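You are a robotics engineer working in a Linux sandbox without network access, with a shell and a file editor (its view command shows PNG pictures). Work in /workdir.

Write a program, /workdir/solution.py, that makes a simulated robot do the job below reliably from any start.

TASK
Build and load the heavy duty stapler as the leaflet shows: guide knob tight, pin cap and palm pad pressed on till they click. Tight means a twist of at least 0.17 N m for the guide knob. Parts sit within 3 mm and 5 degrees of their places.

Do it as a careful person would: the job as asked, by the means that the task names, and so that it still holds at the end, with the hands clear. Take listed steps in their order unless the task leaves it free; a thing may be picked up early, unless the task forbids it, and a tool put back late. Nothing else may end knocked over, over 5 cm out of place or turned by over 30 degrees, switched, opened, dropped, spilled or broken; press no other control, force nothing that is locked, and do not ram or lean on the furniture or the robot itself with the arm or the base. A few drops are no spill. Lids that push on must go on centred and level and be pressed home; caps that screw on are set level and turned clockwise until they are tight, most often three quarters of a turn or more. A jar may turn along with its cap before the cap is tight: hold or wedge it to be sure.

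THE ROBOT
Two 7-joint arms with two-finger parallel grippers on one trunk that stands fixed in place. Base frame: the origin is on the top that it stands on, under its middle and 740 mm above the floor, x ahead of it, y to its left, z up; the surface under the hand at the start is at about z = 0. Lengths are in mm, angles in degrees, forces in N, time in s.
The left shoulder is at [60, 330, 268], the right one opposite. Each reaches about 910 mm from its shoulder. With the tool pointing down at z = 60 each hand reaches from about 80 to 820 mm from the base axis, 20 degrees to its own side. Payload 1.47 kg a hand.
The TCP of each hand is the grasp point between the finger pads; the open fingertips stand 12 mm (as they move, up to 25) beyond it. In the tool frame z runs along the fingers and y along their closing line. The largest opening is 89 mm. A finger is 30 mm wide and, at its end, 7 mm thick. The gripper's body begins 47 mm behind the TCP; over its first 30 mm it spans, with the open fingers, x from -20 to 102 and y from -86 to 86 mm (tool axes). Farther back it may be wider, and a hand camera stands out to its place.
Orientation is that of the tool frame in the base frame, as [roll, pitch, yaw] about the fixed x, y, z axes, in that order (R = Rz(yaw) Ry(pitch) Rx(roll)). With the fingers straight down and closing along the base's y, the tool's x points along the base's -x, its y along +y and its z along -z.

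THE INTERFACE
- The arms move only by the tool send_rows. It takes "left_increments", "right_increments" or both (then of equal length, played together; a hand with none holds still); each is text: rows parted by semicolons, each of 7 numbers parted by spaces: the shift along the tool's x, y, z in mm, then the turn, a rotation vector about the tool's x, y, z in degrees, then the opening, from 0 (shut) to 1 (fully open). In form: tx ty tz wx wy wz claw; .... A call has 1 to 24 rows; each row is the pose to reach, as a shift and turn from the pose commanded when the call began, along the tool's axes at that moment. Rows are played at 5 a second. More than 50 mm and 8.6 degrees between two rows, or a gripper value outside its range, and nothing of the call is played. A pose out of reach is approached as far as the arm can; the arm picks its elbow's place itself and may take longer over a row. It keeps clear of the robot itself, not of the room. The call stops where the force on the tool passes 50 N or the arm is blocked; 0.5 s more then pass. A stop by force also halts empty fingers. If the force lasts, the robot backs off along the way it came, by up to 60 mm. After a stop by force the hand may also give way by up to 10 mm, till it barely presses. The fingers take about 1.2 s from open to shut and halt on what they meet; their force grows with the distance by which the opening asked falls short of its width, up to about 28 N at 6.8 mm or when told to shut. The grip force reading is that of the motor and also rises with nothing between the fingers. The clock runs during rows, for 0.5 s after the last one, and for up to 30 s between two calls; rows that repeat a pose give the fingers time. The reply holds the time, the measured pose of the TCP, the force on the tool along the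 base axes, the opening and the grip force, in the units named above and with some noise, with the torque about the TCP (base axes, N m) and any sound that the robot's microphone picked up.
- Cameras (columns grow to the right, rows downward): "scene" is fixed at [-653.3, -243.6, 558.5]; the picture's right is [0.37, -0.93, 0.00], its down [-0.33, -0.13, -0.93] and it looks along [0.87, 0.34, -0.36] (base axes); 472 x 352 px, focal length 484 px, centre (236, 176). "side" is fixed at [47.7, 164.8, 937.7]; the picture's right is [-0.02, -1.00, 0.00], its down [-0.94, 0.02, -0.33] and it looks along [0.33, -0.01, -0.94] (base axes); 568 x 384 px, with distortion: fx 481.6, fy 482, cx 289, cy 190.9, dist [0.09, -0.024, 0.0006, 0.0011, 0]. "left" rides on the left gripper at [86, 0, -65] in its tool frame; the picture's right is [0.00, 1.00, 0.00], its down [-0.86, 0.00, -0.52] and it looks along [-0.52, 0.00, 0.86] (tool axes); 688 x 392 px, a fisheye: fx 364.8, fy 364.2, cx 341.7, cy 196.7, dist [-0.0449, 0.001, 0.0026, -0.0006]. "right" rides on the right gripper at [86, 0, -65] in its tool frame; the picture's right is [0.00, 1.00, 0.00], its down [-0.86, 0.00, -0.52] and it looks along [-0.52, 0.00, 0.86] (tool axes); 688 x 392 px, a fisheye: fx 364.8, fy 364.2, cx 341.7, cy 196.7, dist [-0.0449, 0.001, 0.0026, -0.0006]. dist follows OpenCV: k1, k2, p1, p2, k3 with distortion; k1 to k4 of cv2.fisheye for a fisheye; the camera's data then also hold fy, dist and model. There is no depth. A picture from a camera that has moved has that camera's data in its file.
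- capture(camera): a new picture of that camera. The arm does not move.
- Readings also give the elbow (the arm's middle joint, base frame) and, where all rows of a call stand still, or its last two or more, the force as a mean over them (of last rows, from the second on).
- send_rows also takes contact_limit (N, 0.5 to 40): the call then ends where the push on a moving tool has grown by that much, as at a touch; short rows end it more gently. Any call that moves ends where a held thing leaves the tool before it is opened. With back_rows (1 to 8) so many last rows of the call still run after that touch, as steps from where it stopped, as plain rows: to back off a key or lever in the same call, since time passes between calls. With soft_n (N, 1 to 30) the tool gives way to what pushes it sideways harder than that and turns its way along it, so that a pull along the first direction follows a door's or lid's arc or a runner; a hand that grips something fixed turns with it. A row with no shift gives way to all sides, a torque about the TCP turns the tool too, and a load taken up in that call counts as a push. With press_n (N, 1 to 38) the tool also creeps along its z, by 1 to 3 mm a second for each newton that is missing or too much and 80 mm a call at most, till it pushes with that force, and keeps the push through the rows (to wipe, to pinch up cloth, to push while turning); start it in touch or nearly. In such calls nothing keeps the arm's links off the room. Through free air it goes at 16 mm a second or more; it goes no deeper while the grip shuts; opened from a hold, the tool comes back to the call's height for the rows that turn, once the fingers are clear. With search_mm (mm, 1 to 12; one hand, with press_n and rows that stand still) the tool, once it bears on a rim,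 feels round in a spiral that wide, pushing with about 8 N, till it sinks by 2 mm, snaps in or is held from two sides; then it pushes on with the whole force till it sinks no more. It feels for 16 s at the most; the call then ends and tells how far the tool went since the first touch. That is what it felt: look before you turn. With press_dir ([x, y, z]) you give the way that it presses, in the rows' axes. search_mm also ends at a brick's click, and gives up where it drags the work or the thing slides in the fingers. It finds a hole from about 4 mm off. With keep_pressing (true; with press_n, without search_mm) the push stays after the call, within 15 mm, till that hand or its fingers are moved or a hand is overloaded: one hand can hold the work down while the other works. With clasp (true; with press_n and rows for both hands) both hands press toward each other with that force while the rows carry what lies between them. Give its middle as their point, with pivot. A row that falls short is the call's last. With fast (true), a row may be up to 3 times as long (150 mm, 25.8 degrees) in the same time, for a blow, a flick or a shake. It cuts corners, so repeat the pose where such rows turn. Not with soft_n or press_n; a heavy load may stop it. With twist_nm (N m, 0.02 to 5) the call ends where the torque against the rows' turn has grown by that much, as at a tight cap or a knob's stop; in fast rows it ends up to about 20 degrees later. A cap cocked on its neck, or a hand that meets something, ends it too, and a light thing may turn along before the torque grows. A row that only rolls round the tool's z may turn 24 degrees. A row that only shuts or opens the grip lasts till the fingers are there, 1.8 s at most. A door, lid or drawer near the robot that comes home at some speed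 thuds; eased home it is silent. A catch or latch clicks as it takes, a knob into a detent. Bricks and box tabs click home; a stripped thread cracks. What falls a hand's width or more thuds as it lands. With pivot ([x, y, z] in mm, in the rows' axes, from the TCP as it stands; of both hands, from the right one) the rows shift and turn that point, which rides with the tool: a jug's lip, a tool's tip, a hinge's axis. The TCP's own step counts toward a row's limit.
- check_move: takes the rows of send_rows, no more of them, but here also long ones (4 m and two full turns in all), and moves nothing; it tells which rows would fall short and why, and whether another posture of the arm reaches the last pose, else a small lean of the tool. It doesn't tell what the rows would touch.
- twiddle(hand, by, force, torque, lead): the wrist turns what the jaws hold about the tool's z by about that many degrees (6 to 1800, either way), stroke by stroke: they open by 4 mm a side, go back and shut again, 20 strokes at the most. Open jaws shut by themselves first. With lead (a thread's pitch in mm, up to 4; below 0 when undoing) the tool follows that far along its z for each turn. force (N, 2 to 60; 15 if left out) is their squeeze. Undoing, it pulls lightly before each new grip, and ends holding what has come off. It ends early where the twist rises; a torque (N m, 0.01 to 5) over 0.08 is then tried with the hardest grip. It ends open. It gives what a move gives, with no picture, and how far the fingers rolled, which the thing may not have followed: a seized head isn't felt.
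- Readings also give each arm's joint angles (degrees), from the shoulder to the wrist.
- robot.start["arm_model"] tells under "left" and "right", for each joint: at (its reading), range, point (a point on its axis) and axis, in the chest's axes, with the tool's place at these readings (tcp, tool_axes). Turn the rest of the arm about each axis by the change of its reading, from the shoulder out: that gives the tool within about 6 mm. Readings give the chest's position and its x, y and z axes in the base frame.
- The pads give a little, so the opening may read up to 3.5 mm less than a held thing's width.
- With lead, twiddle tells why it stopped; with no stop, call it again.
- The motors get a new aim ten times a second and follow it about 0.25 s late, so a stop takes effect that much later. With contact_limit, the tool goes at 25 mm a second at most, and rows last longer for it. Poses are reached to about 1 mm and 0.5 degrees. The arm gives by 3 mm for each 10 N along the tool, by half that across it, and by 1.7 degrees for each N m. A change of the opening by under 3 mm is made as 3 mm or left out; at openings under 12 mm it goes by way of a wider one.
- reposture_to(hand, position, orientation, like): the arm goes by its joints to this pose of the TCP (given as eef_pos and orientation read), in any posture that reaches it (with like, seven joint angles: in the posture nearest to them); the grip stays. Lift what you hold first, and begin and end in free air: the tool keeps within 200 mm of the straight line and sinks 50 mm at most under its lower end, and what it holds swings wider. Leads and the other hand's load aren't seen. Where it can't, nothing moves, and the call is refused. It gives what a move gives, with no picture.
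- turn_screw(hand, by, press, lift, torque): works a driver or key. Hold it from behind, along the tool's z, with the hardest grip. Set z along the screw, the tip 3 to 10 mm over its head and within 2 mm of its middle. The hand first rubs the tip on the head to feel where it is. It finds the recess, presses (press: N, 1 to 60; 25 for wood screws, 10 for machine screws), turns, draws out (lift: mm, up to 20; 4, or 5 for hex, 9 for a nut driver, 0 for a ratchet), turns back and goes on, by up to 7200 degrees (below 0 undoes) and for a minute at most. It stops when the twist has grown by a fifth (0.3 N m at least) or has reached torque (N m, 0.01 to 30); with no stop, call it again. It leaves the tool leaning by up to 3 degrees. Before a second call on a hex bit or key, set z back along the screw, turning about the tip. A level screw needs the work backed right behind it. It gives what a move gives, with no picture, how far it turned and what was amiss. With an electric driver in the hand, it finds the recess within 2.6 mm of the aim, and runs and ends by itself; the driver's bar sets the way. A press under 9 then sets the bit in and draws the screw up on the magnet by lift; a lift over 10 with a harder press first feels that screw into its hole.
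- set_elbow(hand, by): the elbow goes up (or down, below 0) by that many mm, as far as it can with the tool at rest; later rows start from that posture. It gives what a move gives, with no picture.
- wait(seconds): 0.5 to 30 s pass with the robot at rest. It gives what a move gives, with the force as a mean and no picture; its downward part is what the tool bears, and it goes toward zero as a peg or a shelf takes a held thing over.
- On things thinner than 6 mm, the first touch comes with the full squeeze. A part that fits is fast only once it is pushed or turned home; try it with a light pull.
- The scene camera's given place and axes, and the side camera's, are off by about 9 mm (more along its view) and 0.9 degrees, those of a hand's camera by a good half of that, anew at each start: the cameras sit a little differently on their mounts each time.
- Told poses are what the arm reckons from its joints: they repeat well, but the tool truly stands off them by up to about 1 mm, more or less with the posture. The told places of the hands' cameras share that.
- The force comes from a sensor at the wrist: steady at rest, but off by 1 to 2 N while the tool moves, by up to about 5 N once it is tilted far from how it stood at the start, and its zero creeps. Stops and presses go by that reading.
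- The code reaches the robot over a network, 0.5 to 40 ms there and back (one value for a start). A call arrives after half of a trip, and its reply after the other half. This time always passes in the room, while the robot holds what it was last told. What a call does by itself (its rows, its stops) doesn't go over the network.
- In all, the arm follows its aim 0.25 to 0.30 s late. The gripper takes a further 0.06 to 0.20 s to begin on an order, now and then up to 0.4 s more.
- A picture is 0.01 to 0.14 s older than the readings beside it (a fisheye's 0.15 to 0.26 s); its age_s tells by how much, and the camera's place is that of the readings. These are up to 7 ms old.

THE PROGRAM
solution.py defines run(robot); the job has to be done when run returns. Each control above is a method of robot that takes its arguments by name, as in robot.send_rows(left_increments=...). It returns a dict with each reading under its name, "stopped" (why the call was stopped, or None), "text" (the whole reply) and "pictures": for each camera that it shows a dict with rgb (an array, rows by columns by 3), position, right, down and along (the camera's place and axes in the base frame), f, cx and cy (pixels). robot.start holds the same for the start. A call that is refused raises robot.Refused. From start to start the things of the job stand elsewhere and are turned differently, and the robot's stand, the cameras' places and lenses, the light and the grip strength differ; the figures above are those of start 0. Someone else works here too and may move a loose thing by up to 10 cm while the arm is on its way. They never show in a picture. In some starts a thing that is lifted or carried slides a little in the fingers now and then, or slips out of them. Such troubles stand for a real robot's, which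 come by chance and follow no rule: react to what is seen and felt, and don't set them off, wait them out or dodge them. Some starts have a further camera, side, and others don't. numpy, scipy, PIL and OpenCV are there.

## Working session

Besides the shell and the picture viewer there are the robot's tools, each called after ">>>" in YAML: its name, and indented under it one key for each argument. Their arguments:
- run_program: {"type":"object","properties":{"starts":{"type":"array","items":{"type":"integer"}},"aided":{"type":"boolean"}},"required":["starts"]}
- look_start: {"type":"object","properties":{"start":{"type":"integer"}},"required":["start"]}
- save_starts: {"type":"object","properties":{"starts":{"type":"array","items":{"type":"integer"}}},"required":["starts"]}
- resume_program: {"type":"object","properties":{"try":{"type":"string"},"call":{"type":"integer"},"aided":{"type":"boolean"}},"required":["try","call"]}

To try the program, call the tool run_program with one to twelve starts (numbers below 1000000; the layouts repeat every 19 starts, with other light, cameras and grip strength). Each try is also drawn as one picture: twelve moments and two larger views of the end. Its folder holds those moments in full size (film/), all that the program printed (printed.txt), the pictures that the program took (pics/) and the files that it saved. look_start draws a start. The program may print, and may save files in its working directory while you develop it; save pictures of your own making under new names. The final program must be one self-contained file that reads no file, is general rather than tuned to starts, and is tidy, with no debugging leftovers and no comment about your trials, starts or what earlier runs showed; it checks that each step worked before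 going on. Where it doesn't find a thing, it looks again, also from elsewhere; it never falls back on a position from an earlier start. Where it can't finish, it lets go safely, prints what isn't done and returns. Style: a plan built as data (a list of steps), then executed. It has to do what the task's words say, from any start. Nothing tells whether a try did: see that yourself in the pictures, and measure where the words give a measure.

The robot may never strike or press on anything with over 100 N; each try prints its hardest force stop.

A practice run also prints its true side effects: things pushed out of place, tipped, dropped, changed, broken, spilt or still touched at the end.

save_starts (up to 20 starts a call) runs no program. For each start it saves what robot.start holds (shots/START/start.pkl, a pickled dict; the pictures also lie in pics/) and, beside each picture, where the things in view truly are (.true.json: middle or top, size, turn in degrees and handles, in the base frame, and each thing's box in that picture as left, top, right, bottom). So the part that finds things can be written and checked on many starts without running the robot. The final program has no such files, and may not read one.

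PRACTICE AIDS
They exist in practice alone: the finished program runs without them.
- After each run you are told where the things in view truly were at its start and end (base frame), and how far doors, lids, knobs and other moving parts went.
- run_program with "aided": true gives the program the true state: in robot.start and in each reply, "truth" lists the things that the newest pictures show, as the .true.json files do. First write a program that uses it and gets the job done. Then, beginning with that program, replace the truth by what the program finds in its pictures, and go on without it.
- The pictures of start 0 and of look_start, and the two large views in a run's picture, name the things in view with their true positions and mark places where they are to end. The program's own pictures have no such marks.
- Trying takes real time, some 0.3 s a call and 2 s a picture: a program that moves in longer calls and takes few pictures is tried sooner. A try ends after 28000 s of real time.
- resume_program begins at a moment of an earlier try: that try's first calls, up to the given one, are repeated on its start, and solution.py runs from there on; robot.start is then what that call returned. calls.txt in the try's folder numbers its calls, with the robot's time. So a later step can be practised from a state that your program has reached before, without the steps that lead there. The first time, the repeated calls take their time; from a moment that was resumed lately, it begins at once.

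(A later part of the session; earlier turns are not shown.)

View /workdir/runs/057_start763926/film.png

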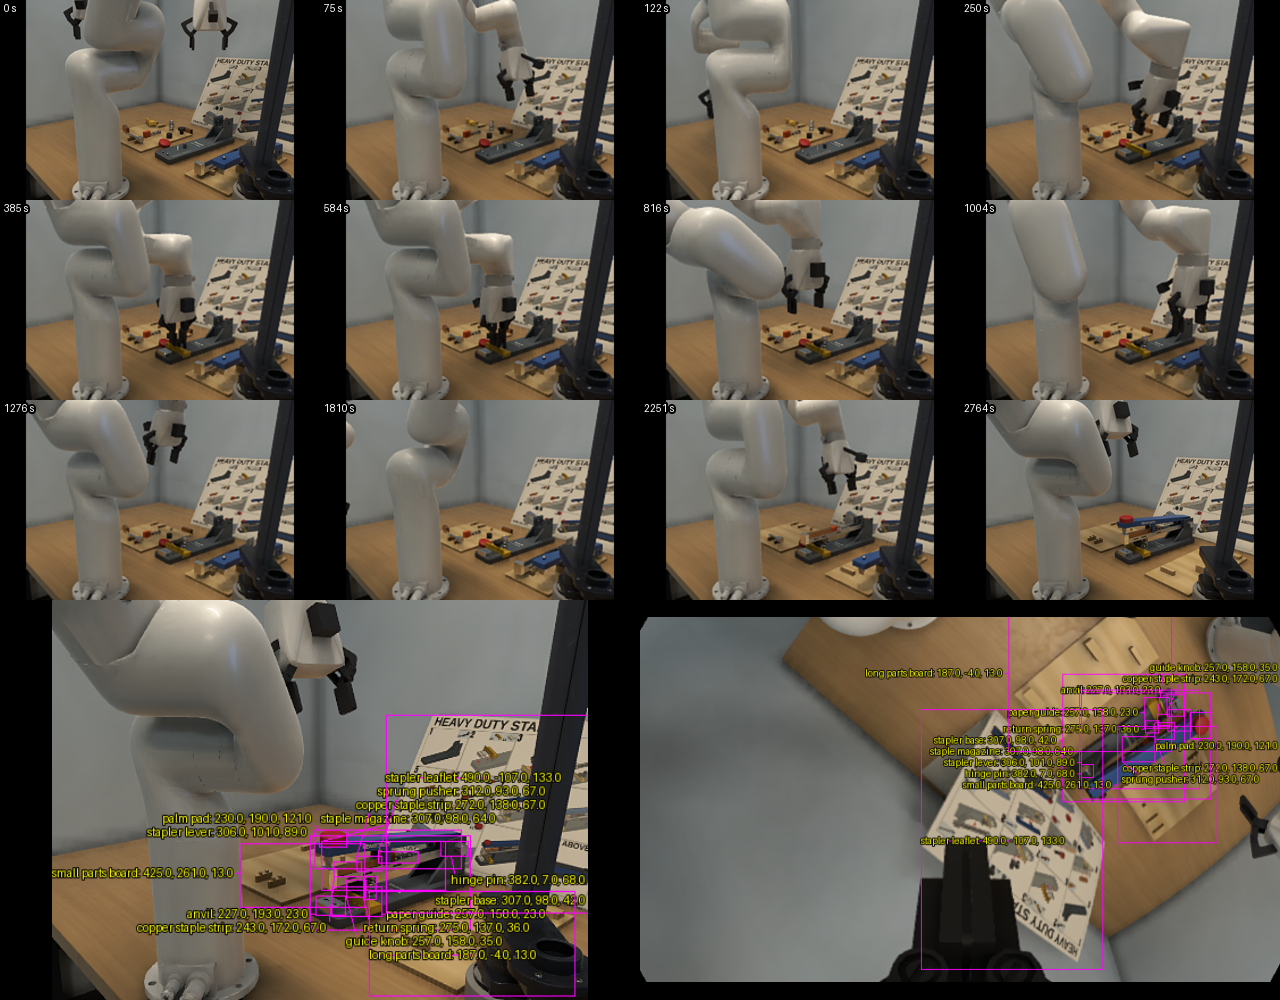

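```bash
cd /workdir && cat src/70_job.py
```

```text
# ---------------------------------------------------------------- the work

PARKED = TO_BENCH @ shift(180, -240, 540) @ downward(180)
CLEAR_HEIGHT = 300.0
SHUT_HAND = Shape([Solid(hand_skin(0, 0))], spacing=50.0)
CHEEKS = Pinch((0, 118, 70), X, 46.4, (12,), (0,), lean=20)
TIGHT, FIRM_TWIST = 0.17, 0.24
HARDEST_PRESS = 43.0
MOST_TROUBLES = 12


@dataclass(eq=False)
class Step:
    """One part's way into the stapler.

    home: its pose in the frame of the thing that it goes `on`.  way: the offsets from there that it passes, up to
    where it comes to rest under a light push.  key: its point that most needs to be in place.
    loose: how many of the parts just before it can still be knocked out of their places.
    nose: the pinch that sets it in line with the base, if the hinge's play lets it swing aside.
    """
    name: str
    shape: Shape
    pinches: list
    on: str
    home: np.ndarray
    way: list
    actions: list
    key: tuple = (0, 0, 0)
    loose: int = 1
    nose: Pinch = None


class Job:
    """The hands, what they know of the scene, and the actions that the steps are made of."""

    def __init__(self, robot, plan):
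        readings = dict(robot.start)
        self.hand, self.helper = Hand(robot, "left", readings), Hand(robot, "right", readings)
        self.scene = Scene(self.hand, {step.name: step.shape for step in plan})
        self.plan, self.fastened, self.failed_grips = plan, set(), []
        self.grasp, self.source, self.backing = None, None, None

    def home(self, step):
        return self.scene.places[step.on] @ step.home

    def waypoints(self, step):
        """The places that the part passes, and at last its home."""
        return apply(self.scene.places[step.on], step.home[:3, 3] + np.array([*step.way, (0, 0, 0)]))

    def on_its_way(self, step, place, first):
        """Whether a part at that pose is lined up between one of its waypoints and its home."""
        points = self.waypoints(step)
        return (norm(np.linspace(points[first], points[-1], 40) - place[:3, 3], axis=1).min() < 3
                and step.shape.apart(place, self.home(step))[1] < 10)

    def held(self):
        return self.hand.pose @ inv(self.grasp.tool)

    def is_fast(self, step):
        """Whether the held part may already be screwed or clicked on."""
        return any(step.way[-1]) and self.on_its_way(step, self.held(), -2)

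    def carry(self, step, place):
        load = apply(inv(self.grasp.tool), step.shape.skin[::5])
        try:
            self.hand.travel(place @ self.grasp.tool, self.scene.bodies(), load)
        except NoWay:
            self.failed_grips.append(self.source @ self.grasp.tool)
            raise

    def reach(self, tool, opening):
        self.hand.grip(opening)
        self.hand.travel(pose(35 * way_out(tool)) @ tool, self.scene.bodies())
        if not self.hand.move(tool, contact_limit=5):
            raise Trouble("the fingers met something")

    def leave(self):
        self.hand.move(pose(40 * way_out(self.hand.pose)) @ self.hand.pose, pace=10)

    def make_room(self, step):
        """If the base stands too near to the robot for work on its front, draw it off by the hinge's cheeks."""
        hand, scene = self.hand, self.scene
        base = scene.places["base"]
        front = pose(apply(base, (0, -82, 50))) @ downward(180)
        lack = next((y for y in range(0, 100, 5) if hand.arm.posture(shift(y=y) @ front) is not None), 0)
        goal = shift(y=lack + 5) @ base
        grasp = lack and Planner(hand.arm, BASE, base, scene.bodies("base"), []).best([CHEEKS], goal[None])
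        if not grasp:
            return
        self.reach(base @ grasp.tool, grasp.opening)
        hand.grip(0)
        hand.move(goal @ grasp.tool, pace=5, contact_limit=25)
        scene.move_base(on_table(hand.pose @ inv(grasp.tool)))
        hand.grip(grasp.opening)
        self.leave()
        scene.inspect(ALL_SIDES[:2])

    def pick(self, step, grasp):
        hand, scene = self.hand, self.scene
        tool = scene.places[step.name] @ grasp.tool
        self.failed_grips.append(tool)
        hand.grip(grasp.opening)
        hand.travel(pose(35 * way_out(tool)) @ tool, scene.bodies())
        if scene.search(step.name, [scene.picture()]).judge(scene.places[step.name], LEVEL / 3)[0] < 0.2:
            raise Trouble("it is no longer where it was")
        hand.move(tool, contact_limit=5)
        if apart(hand.pose, tool)[0] > 2.5:
            raise Trouble("the fingers met something")
        hand.grip(0)
        if hand.width < 4 or (abs(hand.width - grasp.width) > 3 and not grasp.rough):
            raise Trouble("the fingers did not close on it")
        miss = step_between(inv(grasp.tool), inv(hand.pose) @ scene.places.pop(step.name))
        grasp.tool = inv(nudged(inv(grasp.tool), miss * (1, 0, 1, 0, 1, 0)))
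        self.grasp, hand.held_width = grasp, hand.width
        self.source = self.held()
        if not self.is_fast(step):
            self.withdraw(step)
        self.failed_grips.pop()
        scene.tried = []

    def way_back(self, step):
        """The shift after which the held part can be lifted: back along its way, or out from under the long parts."""
        scene, held = self.scene, self.held()
        if self.on_its_way(step, held, -3):
            return self.waypoints(step)[-3] - held[:3, 3]
        roofs = [(scene.shapes[name], scene.places[name]) for name in scene.fitted
                 if scene.shapes[name].long and scene.places[name][2, 3] > held[2, 3] + 15]
        column = np.vstack([apply(held, step.shape.skin[::5]) + up * Z for up in range(10, 100, 5)])
        aside = scene.places["base"][:3, 0] * np.sign((inv(scene.places["base"]) @ held)[0, 3])
        return next((far * unit(aside + 0.2 * Z) for far in range(0, 45, 4)
                     if clearance(column + far * aside, roofs).min() > 8), 0 * Z)

    def withdraw(self, step):
        hand, back = self.hand, self.way_back(step)
        if not hand.move(pose(back) @ hand.pose, pose(back + 20 * Z) @ hand.pose, contact_limit=9):
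            raise Trouble("it does not come free")

    def set_down(self, step, place):
        self.carry(step, shift(z=20) @ place)
        self.hand.weigh()
        self.hand.move(shift(z=-3) @ place @ self.grasp.tool, pace=2.5, contact_limit=3)
        self.let_go(step)

    def planner(self, step):
        scene = self.scene
        scene.locate(step.name)
        scene.tried.append(scene.places[step.name][:3, 3])
        return Planner(self.hand.arm, step.shape, scene.places[step.name], scene.bodies(step.name), self.failed_grips)

    def rake(self, step, tool, pull):
        """Draw a part that the fingers cannot get round into the open, under the shut fingertips."""
        hand, scene = self.hand, self.scene
        self.reach(tool, 0)
        hand.weigh()
        hand.move(shift(z=-8) @ tool, pace=2, contact_limit=3)
        hand.move(pose(pull - 2 * Z) @ hand.pose, pace=4, contact_limit=12)
        self.leave()
        scene.places[step.name] = pose(0.7 * pull) @ scene.places[step.name]

    def put_aside(self, step, planner, must_turn=False):
        grasp = planner.to_table(step.pinches, must_turn) or planner.to_table(planner.rough_pinches(), must_turn)
        if grasp:
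            self.pick(step, grasp)
            return self.set_down(step, grasp.goal)
        self.failed_grips.clear()
        stroke = not step.shape.long and planner.to_rake()
        if not stroke:
            raise Trouble("there is no room to take it")
        self.rake(step, *stroke)

    def take(self, step):
        """Pick the part up so that it can be fitted; one that lies wrong for that is first turned up on the table."""
        helper = [(SHUT_HAND, self.behind_pin())] if Job.back_pin in step.actions else []
        for turns in range(6):
            planner = self.planner(step)
            goals = self.scene.places[step.on] @ pose(step.way[-1]) @ step.home @ planner.twins
            grasp = planner.best(step.pinches, goals, more=helper)
            if grasp:
                return self.pick(step, grasp)
            self.put_aside(step, planner, must_turn=turns > 0)
        raise Trouble("it does not stay the right way up")

    def look_at_load(self, step):
        """See how the part sits in the fingers now; tells how far it has slid."""
        view = self.scene.picture().among(self.scene.bodies())
        before = self.held()
        mark, place = find_in_fingers(step.shape, before, view)
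        if mark < 0.1:
            raise Trouble("it sits askew in the fingers")
        self.grasp.tool = inv(place) @ self.hand.pose
        return apart(before, place)[0]

    def advance(self, step, goal, way, to_rest):
        """Bring the held part along `way` to the goal, feeling round for the opening if it catches.

        Gives the side offset at which it got there.
        """
        hand = self.hand

        def short():
            return (goal - self.held())[:3, 3] @ way

        def go(offset, **limits):
            tool = pose(offset) @ goal @ self.grasp.tool
            return hand.move(tool, pace=np.clip(apart(hand.pose, tool)[0] / 8, 1, 2.5), **limits)

        rings = [apply(swing(Z, way) @ turn(a * Z), r * Y)
                 for r, n in ((1.2, 6), (2.4, 10)) for a in np.arange(n) * 360 / n]
        offset, offsets, nearest, slack = np.zeros(3), [], np.inf, 1.8 if step.shape.long else 2.4
        while True:
            if go(offset + 5 * to_rest * way, contact_limit=4) and to_rest and hand.wrench[:3] @ way > -1.5:
                raise Trouble("there is nothing for it to rest on")
            if short() > slack and (nearest == np.inf or step.shape.long):
                self.look_at_load(step)
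            if short() < slack:
                return offset
            if short() < nearest - 1.5:
                nearest, offsets = short(), [offset + ring for ring in rings]
                if not step.shape.long and press({hand: way}, 7, lambda: short() < max(slack, nearest - 2.5)):
                    offset = (self.held() - goal)[:3, 3] + short() * way
                    continue
                press({hand: way}, 0)
            hand.move(pose((short() - nearest - 3) * way) @ hand.pose)
            if not offsets or not go(offsets[0] - (nearest + 3) * way, contact_limit=4):
                raise Trouble(f"it catches {nearest:.0f} mm short")
            offset = offsets.pop(0)

    def line_up(self, step):
        """Carry the held part to where its way begins."""
        if not self.is_fast(step):
            self.carry(step, pose(self.waypoints(step)[0], self.grasp.goal[:3, :3]))

    def seat(self, step):
        """Bring the held part along its way to where it rests."""
        if self.is_fast(step):
            return self.hand.weigh()
        points, axes, offset = self.waypoints(step)[:-1], self.grasp.goal[:3, :3], np.zeros(3)
        if self.look_at_load(step) > 1:
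            self.hand.move(pose(points[0], axes) @ self.grasp.tool)
        self.hand.weigh()
        for k, point in enumerate(points[1:], 1):
            offset += self.advance(step, pose(point + offset, axes), unit(point - points[k - 1]), k == len(points) - 1)

    def let_go(self, step):
        hand = self.hand
        press({hand: -Z}, 0)
        self.scene.places[step.name] = self.held()
        hand.grip(self.grasp.width + 6)
        self.grasp = None
        self.leave()

    def screw_tight(self, step):
        """Turn the held knob clockwise, stroke by stroke, till it takes a firm twist."""
        hand = self.hand

        def roll(degrees, pace=23, **limits):
            angles = np.linspace(0, degrees, int(abs(degrees) / pace) + 2)[1:]
            return hand.nudge(*(np.r_[0, 0, 0, a * hand.pose[:3, 2]] for a in [*angles, degrees, degrees]), **limits)

        for _ in range(30):
            press({hand: -Z}, 4)
            if not roll(np.clip(hand.joints[6] + 100, 20, 180), twist_nm=0.1):
                twists = []
                while len(twists) < 6 or (len(twists) < 24 and 0.06 < np.mean(twists[-6:]) < FIRM_TWIST):
                    roll(2)
                    twists.append(-hand.wrench[3:] @ hand.pose[:3, 2])
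                if np.mean(twists[-6:]) > TIGHT + 0.02:
                    self.fastened.add(step.name)
                    return roll(-1)
            hand.grip(self.grasp.width + 10)
            roll(-np.clip(80 - hand.joints[6], 20, 180))
            centre = self.waypoints(step)[-1] + (reach_of(self.grasp.width) + 3.5) * Z
            hand.move(pose(centre) @ downward(heading(hand.pose[:, 0])))
            hand.weigh()
            hand.grip(0)
            hand.held_width = self.grasp.width
        raise Trouble("it does not get tight")

    def behind_pin(self):
        places = self.scene.places
        return fingertip_pose(apply(places["hinge pin"], PIN.high * Z), -places["base"][:3, 0], downward(320, -45))

    def back_pin(self, step):
        """Set the other hand's shut fingers against the pin's head."""
        base, helper, tool = self.scene.places["base"], self.helper, self.behind_pin()
        self.backing = pose(14 * base[:3, 0] + 160 * Z) @ tool
        joints = helper.arm.posture(self.backing)
        if joints is None:
            raise Trouble("the right hand cannot reach the pin")
        helper.grip(0)
        helper.reposture(self.backing, joints)
        helper.move(shift(z=-120) @ self.backing)
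        helper.move(shift(z=-160) @ self.backing, contact_limit=5)
        helper.weigh()
        helper.move(pose(-6 * base[:3, 0]) @ tool, pace=2, contact_limit=3)
        if apart(helper.pose, tool)[0] > 5:
            raise Trouble("the right hand did not find the pin's head")

    def stand_back(self, step=None):
        if self.backing is not None:
            backing, self.backing = self.backing, None
            self.helper.move(pose(14 * self.scene.places["base"][:3, 0]) @ self.helper.pose, backing)
        self.helper.reposture(PARKED, self.helper.arm.posture(PARKED))

    def press_home(self, step):
        """Press on the part's top with shut fingers till it clicks."""
        hand = self.hand
        home = self.home(step)
        way, top = -home[:3, 2], self.waypoints(step)[-2] + step.shape.high[2] * home[:3, 2]
        tool = fingertip_pose(top, way, self.scene.places["base"] @ downward(180, -40 if way[2] > -0.5 else 0))
        hand.grip(0)
        hand.travel(pose(30 * Z - 12 * way) @ tool, self.scene.bodies())
        hand.move(pose(-12 * way) @ tool, contact_limit=5)
        hand.weigh()
        hand.move(pose(4 * way) @ tool, pace=2, contact_limit=3)
        pushes = {hand: way} | ({} if self.backing is None else {self.helper: -way})
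        if not hand.heard_click:
            press(pushes, HARDEST_PRESS, lambda: hand.heard_click or (hand.pose - tool)[:3, 3] @ way > 7)
        if hand.heard_click:
            self.fastened.add(step.name)
        press(pushes, 0)
        hand.move(pose(-12 * way) @ hand.pose, pose(40 * Z - 12 * way) @ hand.pose, pace=10)
        if step.name not in self.fastened:
            raise Trouble("it did not click")

    def measure(self, step, views):
        """Measure a part that should be at home, unless it is loose and shows better near by; gives the mark."""
        scene = self.scene
        home = scene.places[step.name] = self.home(step)
        search = scene.search(step.name, views)
        there = max((search.judge(home, leeway) for leeway in (LEVEL, FREE)), key=mark_of)
        elsewhere = there if step.name in self.fastened else scene.examine(step.name, views)
        mark, scene.places[step.name] = elsewhere if elsewhere[0] > max(there[0] + 0.08, SURE) else there
        return mark

    def is_home(self, step):
        place, home = self.scene.places[step.name], self.home(step)
        distance, tilt = step.shape.apart(place, home)
        return (max(distance, norm(apply(place, step.key) - apply(home, step.key))) < 2.8 and tilt < 5
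                and (step.name in self.fastened or not any(step.way[-1])))

    def shows_home(self, step, views):
        needed = FAINT if step.name in self.fastened else GOOD if step.shape.long else LIKELY
        return self.measure(step, views) > needed and self.is_home(step)

    def inspect(self, step, spots):
        """Close views of these spots of the stapler, in which the thing that the part goes on is measured."""
        scene = self.scene
        views = scene.inspect(spots)
        if step.on != "base":
            scene.places[step.on] = scene.search(step.on, views).judge(scene.places[step.on], FREE)[1]
        return views

    def square_up(self, step):
        """If the part's nose stands aside, close the fingers on it in line with the base; tells whether they did."""
        hand, scene, base = self.hand, self.scene, self.scene.places["base"]
        nose = apply(inv(base) @ scene.places[step.name], step.nose.point)
        goal = base @ pose(nose * (0, 1, 1) - step.nose.point)
        planner = Planner(hand.arm, step.shape, goal, scene.bodies(step.name), [])
        grasp = abs(nose[0]) > 1.8 and planner.best([step.nose], goal[None])
        if grasp:
            self.reach(grasp.goal @ grasp.tool, grasp.opening)
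            hand.grip(0)
            hand.grip(grasp.opening)
            self.leave()
        return bool(grasp)

    def check(self, step):
        """See that the part is at home."""
        spots = apply(inv(self.scene.places["base"]) @ self.home(step), step.shape.spots)
        for tries_left in (2, 1, 0):
            if not self.shows_home(step, self.inspect(step, [(spot, 180) for spot in spots])):
                raise Trouble("it is not seen in its place")
            if not (step.nose and tries_left and self.square_up(step)):
                break
        self.scene.fitted.append(step.name)
        self.failed_grips = []

    def uncover(self, step):
        """Take a long part off the stapler, since it hides what is under it."""
        if step.shape.long and self.scene.places.get(step.name, np.eye(4))[2, 3] > 55:
            self.put_aside(step, self.planner(step))

    def review(self, step):
        """Look the stapler over before a step goes on: an earlier part that has left its place must be fitted anew."""
        views, k = self.inspect(step, ALL_SIDES), self.plan.index(step)
        for earlier in self.plan[max(k - step.loose, 0):k]:
            mark = self.measure(earlier, views)
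            if earlier.name in self.scene.fitted and (mark < -0.05 or (mark > LIKELY and not self.is_home(earlier))):
                self.uncover(step)
                self.scene.fitted = [other.name for other in self.plan if other.name in self.scene.fitted
                                     and earlier.name not in (other.name, other.on)]
                raise Trouble(f"the {earlier.name} has left its place")
        return views

    def take_stock(self, step):
        """After a trouble, find the part and see how things stand; it may be at home after all."""
        if step.name in self.fastened:
            return self.check(step)
        self.scene.locate(step.name)
        if not self.is_home(step):
            self.uncover(step)
        views = self.review(step)
        if apart(self.scene.places[step.name], self.home(step))[0] < 5 and self.shows_home(step, views):
            self.scene.fitted.append(step.name)

    def recover(self, step):
        """Get both hands empty and clear; a held part goes back to where it was taken from."""
        hand = self.hand
        if hand.heard_click and Job.press_home in step.actions:
            self.fastened.add(step.name)
        if self.backing is not None:
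            self.stand_back()
        if self.grasp and not hand.held_width and not step.shape.long and self.on_its_way(step, self.held(), 0):
            self.scene.places[step.name] = self.home(step)
        if self.grasp and hand.held_width:
            try:
                if not self.is_fast(step):
                    self.withdraw(step)
                    self.set_down(step, self.source)
            except Trouble as trouble:
                print(f"{step.name}: {trouble}")
            if self.grasp and hand.held_width:
                self.let_go(step)
        self.grasp = None
        hand.grip(max(hand.opening, hand.width + 6))
        if hand.pose[2, 3] < 180:
            way = way_out(hand.pose) if can_back_out(hand.pose, self.scene.bodies()) else Z
            hand.move(pose(30 * way) @ hand.pose, pace=10)

    def steps_left(self):
        return [step for step in self.plan if step.name not in self.scene.fitted]

    def work(self):
        """Carry out the steps in their order; after a trouble, get clear, take stock and go on from there."""
        troubles, upset = [], None
        while self.steps_left():
            step = self.steps_left()[0]
            try:
                if upset:
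                    self.recover(upset)
                    if troubles.count(step) >= MOST_TROUBLES:
                        return
                    upset = None
                    if troubles.count(step) % 2 == 0:
                        self.scene.survey()
                    self.take_stock(step)
                else:
                    if not self.scene.surveys:
                        self.scene.survey()
                    for action in [Job.make_room, *step.actions, Job.check]:
                        action(self, step)
            except Trouble as trouble:
                print(f"{step.name}: {trouble}")
                upset = upset or step
                troubles.append(step)
                if troubles.count(step) > MOST_TROUBLES + 1:
                    return
```

```bash
cd /workdir && cat src/90_plan.py src/50_grasp.py
```

```text
# ---------------------------------------------------------------- the plan

LAY_IN = [Job.take, Job.line_up, Job.seat, Job.let_go]
STRIP_PINCHES = [Pinch((0, 0, 5), X, 13, (3.5,)), Pinch((0, 0, 0), Y, 45, (4, 1, -2, -4)),
                 Pinch((0, 17, 5), X, 13, (3.5,), lean=-1)]
STRIP_WAY = [(0, 2.5, 36), (0, 2.5, 4), (0, 0, 4), (0, 0, 0)]

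PLAN = [
    Step("anvil", ANVIL, [Pinch((0, 0, 0), Y, 26, (3, 1.5, 0)), Pinch((0, 0, 0), X, 36, (3, 1.5, 0))],
         "base", shift(0, -124, 23), [(0, 0, 22), (0, 0, 0)], LAY_IN),
    Step("paper guide", GUIDE, [Pinch((0, 0, -4), X, 80, (4, 1)), Pinch((0, 0, -2), Y, 28, (1.8,), (0, -26, 26))],
         "base", shift(0, -78, 23), [(0, 0, 30), (0, 0, 0)], LAY_IN),
    Step("guide knob", KNOB,
         [Pinch((0, 0, 7), X, 25.4, (9, 5, 2), (0,), lean=0), Pinch((0, 0, 7), X, 25.4, (5, 2, 0), lean=-1)],
         "base", shift(0, -78, 35), [(0, 0, 25), (0, 0, 6)],
         [Job.take, Job.line_up, Job.seat, Job.screw_tight, Job.let_go]),
    Step("return spring", SPRING, [Pinch((0, 0, 6), X, 18, (7, 4))],
         "base", shift(0, -51, 36), [(0, 0, 30), (0, 0, 0)], LAY_IN, loose=0),
    Step("magazine", MAGAZINE,
         [Pinch((0, y, -3.5), X, 22, (6, 3, 0)) for y in (0, -35, 35, -70, 70)]
         + [Pinch((0, -128.2, 10), Y, 13.5, (9, 5), lean=-1),
            Pinch((0, 0, -3.5), Z, 13, (8, 4, 0, -4), lean=-1, ahead=X)],
         "base", shift(0, 0, 64), [(0, -1.5, 40), (0, -1.5, 15), (0, -1.5, 5), (0, 0, 5), (0, 0, 0)], LAY_IN,
         key=(0, 118, 4), nose=Pinch((0, -100, -3.5), X, 22, (3,))),
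    Step("front strip", STRIP, STRIP_PINCHES, "magazine", shift(0, -98.2, 3), STRIP_WAY, LAY_IN),
    Step("rear strip", STRIP, STRIP_PINCHES, "magazine", shift(0, -52.8, 3), STRIP_WAY, LAY_IN, loose=2),
    Step("pusher", PUSHER, [Pinch((0, -21, 5), X, 13, (3.5,)), Pinch((0, 0, -4.5), Y, 72, (4, 1, -2))],
         "magazine", shift(0, 6.2, 3.5), [(0, 2.5, 34), (0, 2.5, 14), (0, 0, 14), (0, 0, 0)], LAY_IN, loose=3),
    Step("lever", LEVER,
         [Pinch((0, y, 7 - 0.1 * y), X, 33, (8, 5, 2)) for y in (0, -40, 40, -75)]
         + [Pinch((0, y, 7.2 - 0.1 * y), unit((0, 0.1, 1)), width, (4, 0, -4), (0,), lean=20, ahead=side * X,
                  only_fits=True) for y, width in ((17, 14.5), (-55, 15)) for side in SIDES]
         + [Pinch((0, -27, -12), Y, 12, (14, 8, 0), lean=-1), Pinch((0, 120, -20), Y, 35, (14, 8, 0), lean=-1)],
         "base", shift(0, -2.5, 89), [(0, 0, 42), (0, 0, 11), (0, 0, 0)], [Job.review, *LAY_IN],
         key=(0, 120.5, -21), loose=4),
    Step("hinge pin", PIN, [Pinch((0, 0, 28.5), X, 18.6, (8, 5), (12,), lean=20, ahead=Y),
                            Pinch((0, 0, 2), X, 7.6, (3, 1.5), lean=-1)],
         "base", pose(HINGE + 1.6 * X) @ turn(90 * Y), [(68, 0, 30), (68, 0, 0), (0, 0, 0)], LAY_IN),
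    Step("pin cap", CAP, [Pinch((0, 0, 2), X, 20, (5,), (10, -10, 0), lean=90),
                          Pinch((0, 0, 0), X, 20, (4, 1), lean=-1)],
         "base", pose(HINGE - 31.5 * X) @ turn(-90 * Y), [(-22, 0, 25), (-22, 0, 0), (-1.8, 0, 0)],
         [Job.take, Job.line_up, Job.back_pin, Job.seat, Job.let_go, Job.press_home, Job.stand_back]),
    Step("palm pad", PAD, [Pinch((0, 0, -2.5), X, 38, (3, 1.5))],
         "lever", shift(0, -117, 32.5), [(0, 0, 24), (0, 0, 2)], [Job.review, *LAY_IN, Job.press_home], loose=0,
         nose=Pinch((0, 0, -2.5), X, 38, (3,))),
]


def run(robot):
    job = Job(robot, PLAN)
    try:
        job.stand_back()
        job.work()
        job.hand.move(raised(job.hand.pose, CLEAR_HEIGHT))
    except Trouble as trouble:
        print(f"A hand cannot get clear: {trouble}")
    left = ", ".join(step.name for step in job.steps_left())
    print(f"Not done: {left}" if left else "The stapler is built and loaded.")

# ---------------------------------------------------------------- choosing a grasp

# Spots of the table over which the hand can lean far: one well away from the edge, and one with room for long parts.
SAFE_SPOT, ROOMY_SPOT = (-680, -50, 0), (-640, -110, 0)
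RAKE = 40.0


@dataclass
class Pinch:
    """A way to take a part: the fingers close along `across` on its `width`, round `point`.

    depths: how far the fingertips may pass the point.  slides: how far the fingers' middle may lie beside it.
    The first of each is the best.  lean: how far the tool may turn about `across` from the direction `ahead`
    when the part is fitted; below zero, the pinch only serves to turn the part up.
    only_fits: the part could stay hanging on a finger if it were let go over the table.
    """
    point: tuple
    across: np.ndarray
    width: float
    depths: tuple
    slides: tuple = (0, -5, 5, -9, 9, -12, 12)
    lean: float = 70
    ahead: tuple = (0, 0, -1)
    rough: bool = False
    only_fits: bool = False

    def tools(self, fitting):
        """Each tool pose in the part's frame, with its cost."""
        rolls = [roll for roll in range(-170, 181, 10) if abs(roll) <= self.lean or not (fitting or self.rough)]
        for side, roll, (i, depth), slide in itertools.product(SIDES, rolls, enumerate(self.depths), self.slides):
            along = apply(turn(roll * self.across), self.ahead)
            beside = np.cross(self.across, along)
            place = self.point + (depth - reach_of(self.width)) * along + slide * beside
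            yield pose(place, np.c_[side * beside, side * self.across, along]), 6 * i + abs(abs(slide) - self.slides[0])


@dataclass
class Grasp:
    """How to take a part: the tool's pose in the part's frame, and the part's pose where it is let go."""
    cost: float
    tool: np.ndarray
    goal: np.ndarray
    width: float
    opening: float
    rough: bool


def way_out(tool):
    """The direction in which open fingers slide off what is between them: up, and back if one lies under it."""
    return unit(Z - tool[2, 1] * tool[:3, 1] - tool[2, 1] ** 2 * tool[:3, 2])


def can_back_out(tool, bodies):
    """Whether the hand, backed out from this pose and raised, is well clear of tall things such as the walls."""
    return clearance(apply(tool, hand_skin(0, OPEN)) + 40 * way_out(tool) + 120 * Z, bodies, 12).min() >= 12


def fingertip_pose(point, way, orientation):
    """The pose, so turned, at which the shut fingers' foremost edge along `way` is at that point."""
    corners = np.vstack([solid.corners for solid in fingers(0).solids if solid.paint]) @ orientation[:3, :3].T
    ahead = corners @ way
    return pose(point - corners[ahead > ahead.max() - 0.6].mean(0), orientation[:3, :3])



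def awkwardness(tools, points):
    """A cost for each tool pose: for its lean, and a high one where it brings these of its points to the table."""
    lean = angle(tools[:, :3, 2], -Z)
    low = (tools[:, 2, :3] @ points.T).min(1) + tools[:, 2, 3]
    return lean ** 2 / 100 + 4 * (tools[:, 0, 0] - tools[:, 1, 0] + 1.5) + 1000 * ((low < 1) | (lean > 92))


class Planner:
    """Chooses how to take a part from its place so that the hand is free both there and where it lets go.

    failed: poses of the tool at which it has not got hold of the part.
    """

    def __init__(self, arm, shape, place, bodies, failed):
        self.arm, self.shape, self.place, self.bodies, self.failed = arm, shape, place, bodies, failed
        self.twins = shape.twins[::10 if len(shape.twins) > 10 else 1]

    def free(self, part, tool, width, opening, more):
        if any(np.all(np.less(apart(tool, other), (12, 18))) for other in self.failed):
            return False
        points = apply(tool, hand_skin(width, opening))
        points = np.vstack([points + back * way_out(tool) for back in (0, 15, 35)])
        if clearance(points, [*self.bodies, *more, (self.shape, part)], 1.0).min() < 1:
            return False
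        return (can_back_out(tool, self.bodies)
                and all(self.arm.reaches(shift(z=up) @ tool, self.bodies) for up in (0, 100)))

    def easiest(self, parts, costs, tool, width, gaps, more=()):
        """The cheapest of a part's poses at which the hand is free: its cost, its index and the opening."""
        options = [(cost + 15 * i, k, gap) for k, cost in enumerate(costs) for i, gap in enumerate(gaps)]
        for cost, k, gap in sorted(options):
            if cost < 1000 and self.free(parts[k], parts[k] @ tool, width, min(OPEN, width + gap), more):
                return cost, k, min(OPEN, width + gap)
        return np.inf, None, None

    def best(self, pinches, goals, goal_costs=0.0, fitting=True, more=()):
        """The best grasp by which the part can be brought to one of these poses, or None.

        more: bodies that will be there by then.
        """
        sources, options, best = self.place @ self.twins, [], None
        for rank, pinch in enumerate(pinches):
            hull = Solid(hand_skin(pinch.width, pinch.width)).corners
            for tool, cost in pinch.tools(fitting):
                here = awkwardness(sources[:1 if pinch.rough else None] @ tool, hull)
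                there = awkwardness(goals @ tool, hull) + goal_costs
                options.append((cost + 10 * rank, here, there, tool, pinch))
        options.sort(key=lambda option: option[0] + option[1].min() + option[2].min())
        for cost, here, there, tool, pinch in options:
            if cost + here.min() + there.min() > (best.cost - 3 if best else 1000):
                break
            here, i, opening = self.easiest(sources, here, tool, pinch.width, (14, 7))
            there, j, _ = self.easiest(goals, there if opening else [], tool, pinch.width, (6,), more)
            if cost + here + there < (best.cost if best else 1000):
                best = Grasp(cost + here + there, self.twins[i] @ tool, goals[j] @ inv(self.twins[i]),
                             pinch.width, opening, pinch.rough)
        return best

    def rough_pinches(self):
        """Pinches across the part as it lies, the narrowest first: it may turn in them, but they get it out."""
        ways = np.array([apply(turn(a * Z), X) for a in range(0, 180, 5)]) @ self.place[:3, :3]
        spans = ways @ self.shape.corners.T
        widths, middles = np.ptp(spans, axis=1), (spans.min(1) + spans.max(1)) / 2
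        return [Pinch(middles[k] * ways[k], ways[k], round(widths[k]), (4, 0, -3), lean=50,
                      ahead=-self.place[2, :3], rough=True)
                for k in (np.argmin(widths) + np.array([0, 18, 3, -3, 15, 21, 6, -6, 12, 24, 9, 27])) % 36
                if widths[k] < 75]

    def room_at(self, points, far):
        return np.min([shape.distance(apply(inv(place), points), far=far) for shape, place in self.bodies], axis=0)

    def free_spot(self):
        """A spot on the table with room round it, as near to the best one as may be."""
        spots = grid(range(-760, -579, 20), range(-150, 251, 20), [4])
        remoteness = norm(spots - (ROOMY_SPOT if self.shape.long else SAFE_SPOT), axis=1)
        return spots[np.argmax(self.room_at(spots, 90) - 0.2 * remoteness)] * (1, 1, 0)

    def to_table(self, pinches, must_turn):
        """The best grasp to set the part on the table: the right way up, nearer to that, or else just in the open."""
        spot, upright, goals, costs = self.free_spot(), self.shape.ups[0], [], []
        must_turn = must_turn or norm(spot - self.place[:3, 3]) < 60
        now = angle(self.place[:3, :3] @ self.twins[:, :3, :3] @ upright, Z).min()
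        tilts = [0 * X] + [a * axis for a in (-48, -36, -24, -12, 12, 24, 36, 48) for axis in (X, Y)]
        for up, tilt, drop in itertools.product(self.shape.ups, tilts, (0, 4, 8, 16)):
            gain = now - angle(up, upright)
            if gain > -20:
                cost = 0 if up @ upright > 0.99 else 60 if gain > 40 else 700 if must_turn else 130
                lie = turn(tilt) @ swing(up, Z)
                place = pose(spot + (drop - apply(lie, self.shape.corners)[:, 2].min()) * Z)
                goals += [place @ turn(facing * Z) @ lie for facing in range(0, 360, 45)]
                short = angle(apply(lie, upright), Z) - angle(up, upright)
                costs += [cost + tilt @ tilt / 6 + 3 * short * (gain > 40) + 8 * drop] * 8
        outline = self.shape.skin[::len(self.shape.skin) // 60]
        useless = [self.room_at(apply(goal, outline) * (1, 1, 0), 20).min() < 20
                   or np.all(np.less(self.shape.apart(goal, self.place), (60, 40))) for goal in goals]
        return self.best([pinch for pinch in pinches if not pinch.only_fits], np.array(goals),
                         costs + 1000 * np.array(useless), fitting=False)

    def to_rake(self):
        """A pose of the shut fingertips on the part's top and a shift by which they draw it into the open, or None."""
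        skin, middle = apply(self.place, self.shape.skin), self.place[:3, 3]
        pulls = [RAKE * turn(a * Z)[:3, 0] for a in range(0, 360, 15)]
        pulls = [pull for pull in pulls
                 if clearance(swept(skin, pull) + 2.5 * Z + 0.05 * pull, self.bodies).min() > 0]
        pulls.sort(key=lambda pull: -self.room_at(middle + pull + np.outer((5, 50), Z), 90).sum())
        for forward, pull, lean, side, facing in itertools.product((0, 0.5), pulls[:4], range(0, 61, 15),
                                                                   (0, 30, -30, 60, -60), (0, 180, 90, 270)):
            top = skin[np.argmax(skin[:, 2] - 0.3 * norm((skin - middle - forward * pull)[:, :2], axis=1))]
            aim = turn((heading(pull) + side) * Z)
            tool = fingertip_pose(top + 4 * Z, -Z, aim @ turn(lean * Y) @ downward(facing))
            if (self.free(self.place, tool, 0, 0, ())
                    and self.free(shift(z=-99) @ self.place, pose(pull - 8 * Z) @ tool, 0, 0, ())):
                return tool, pull
        return None
```

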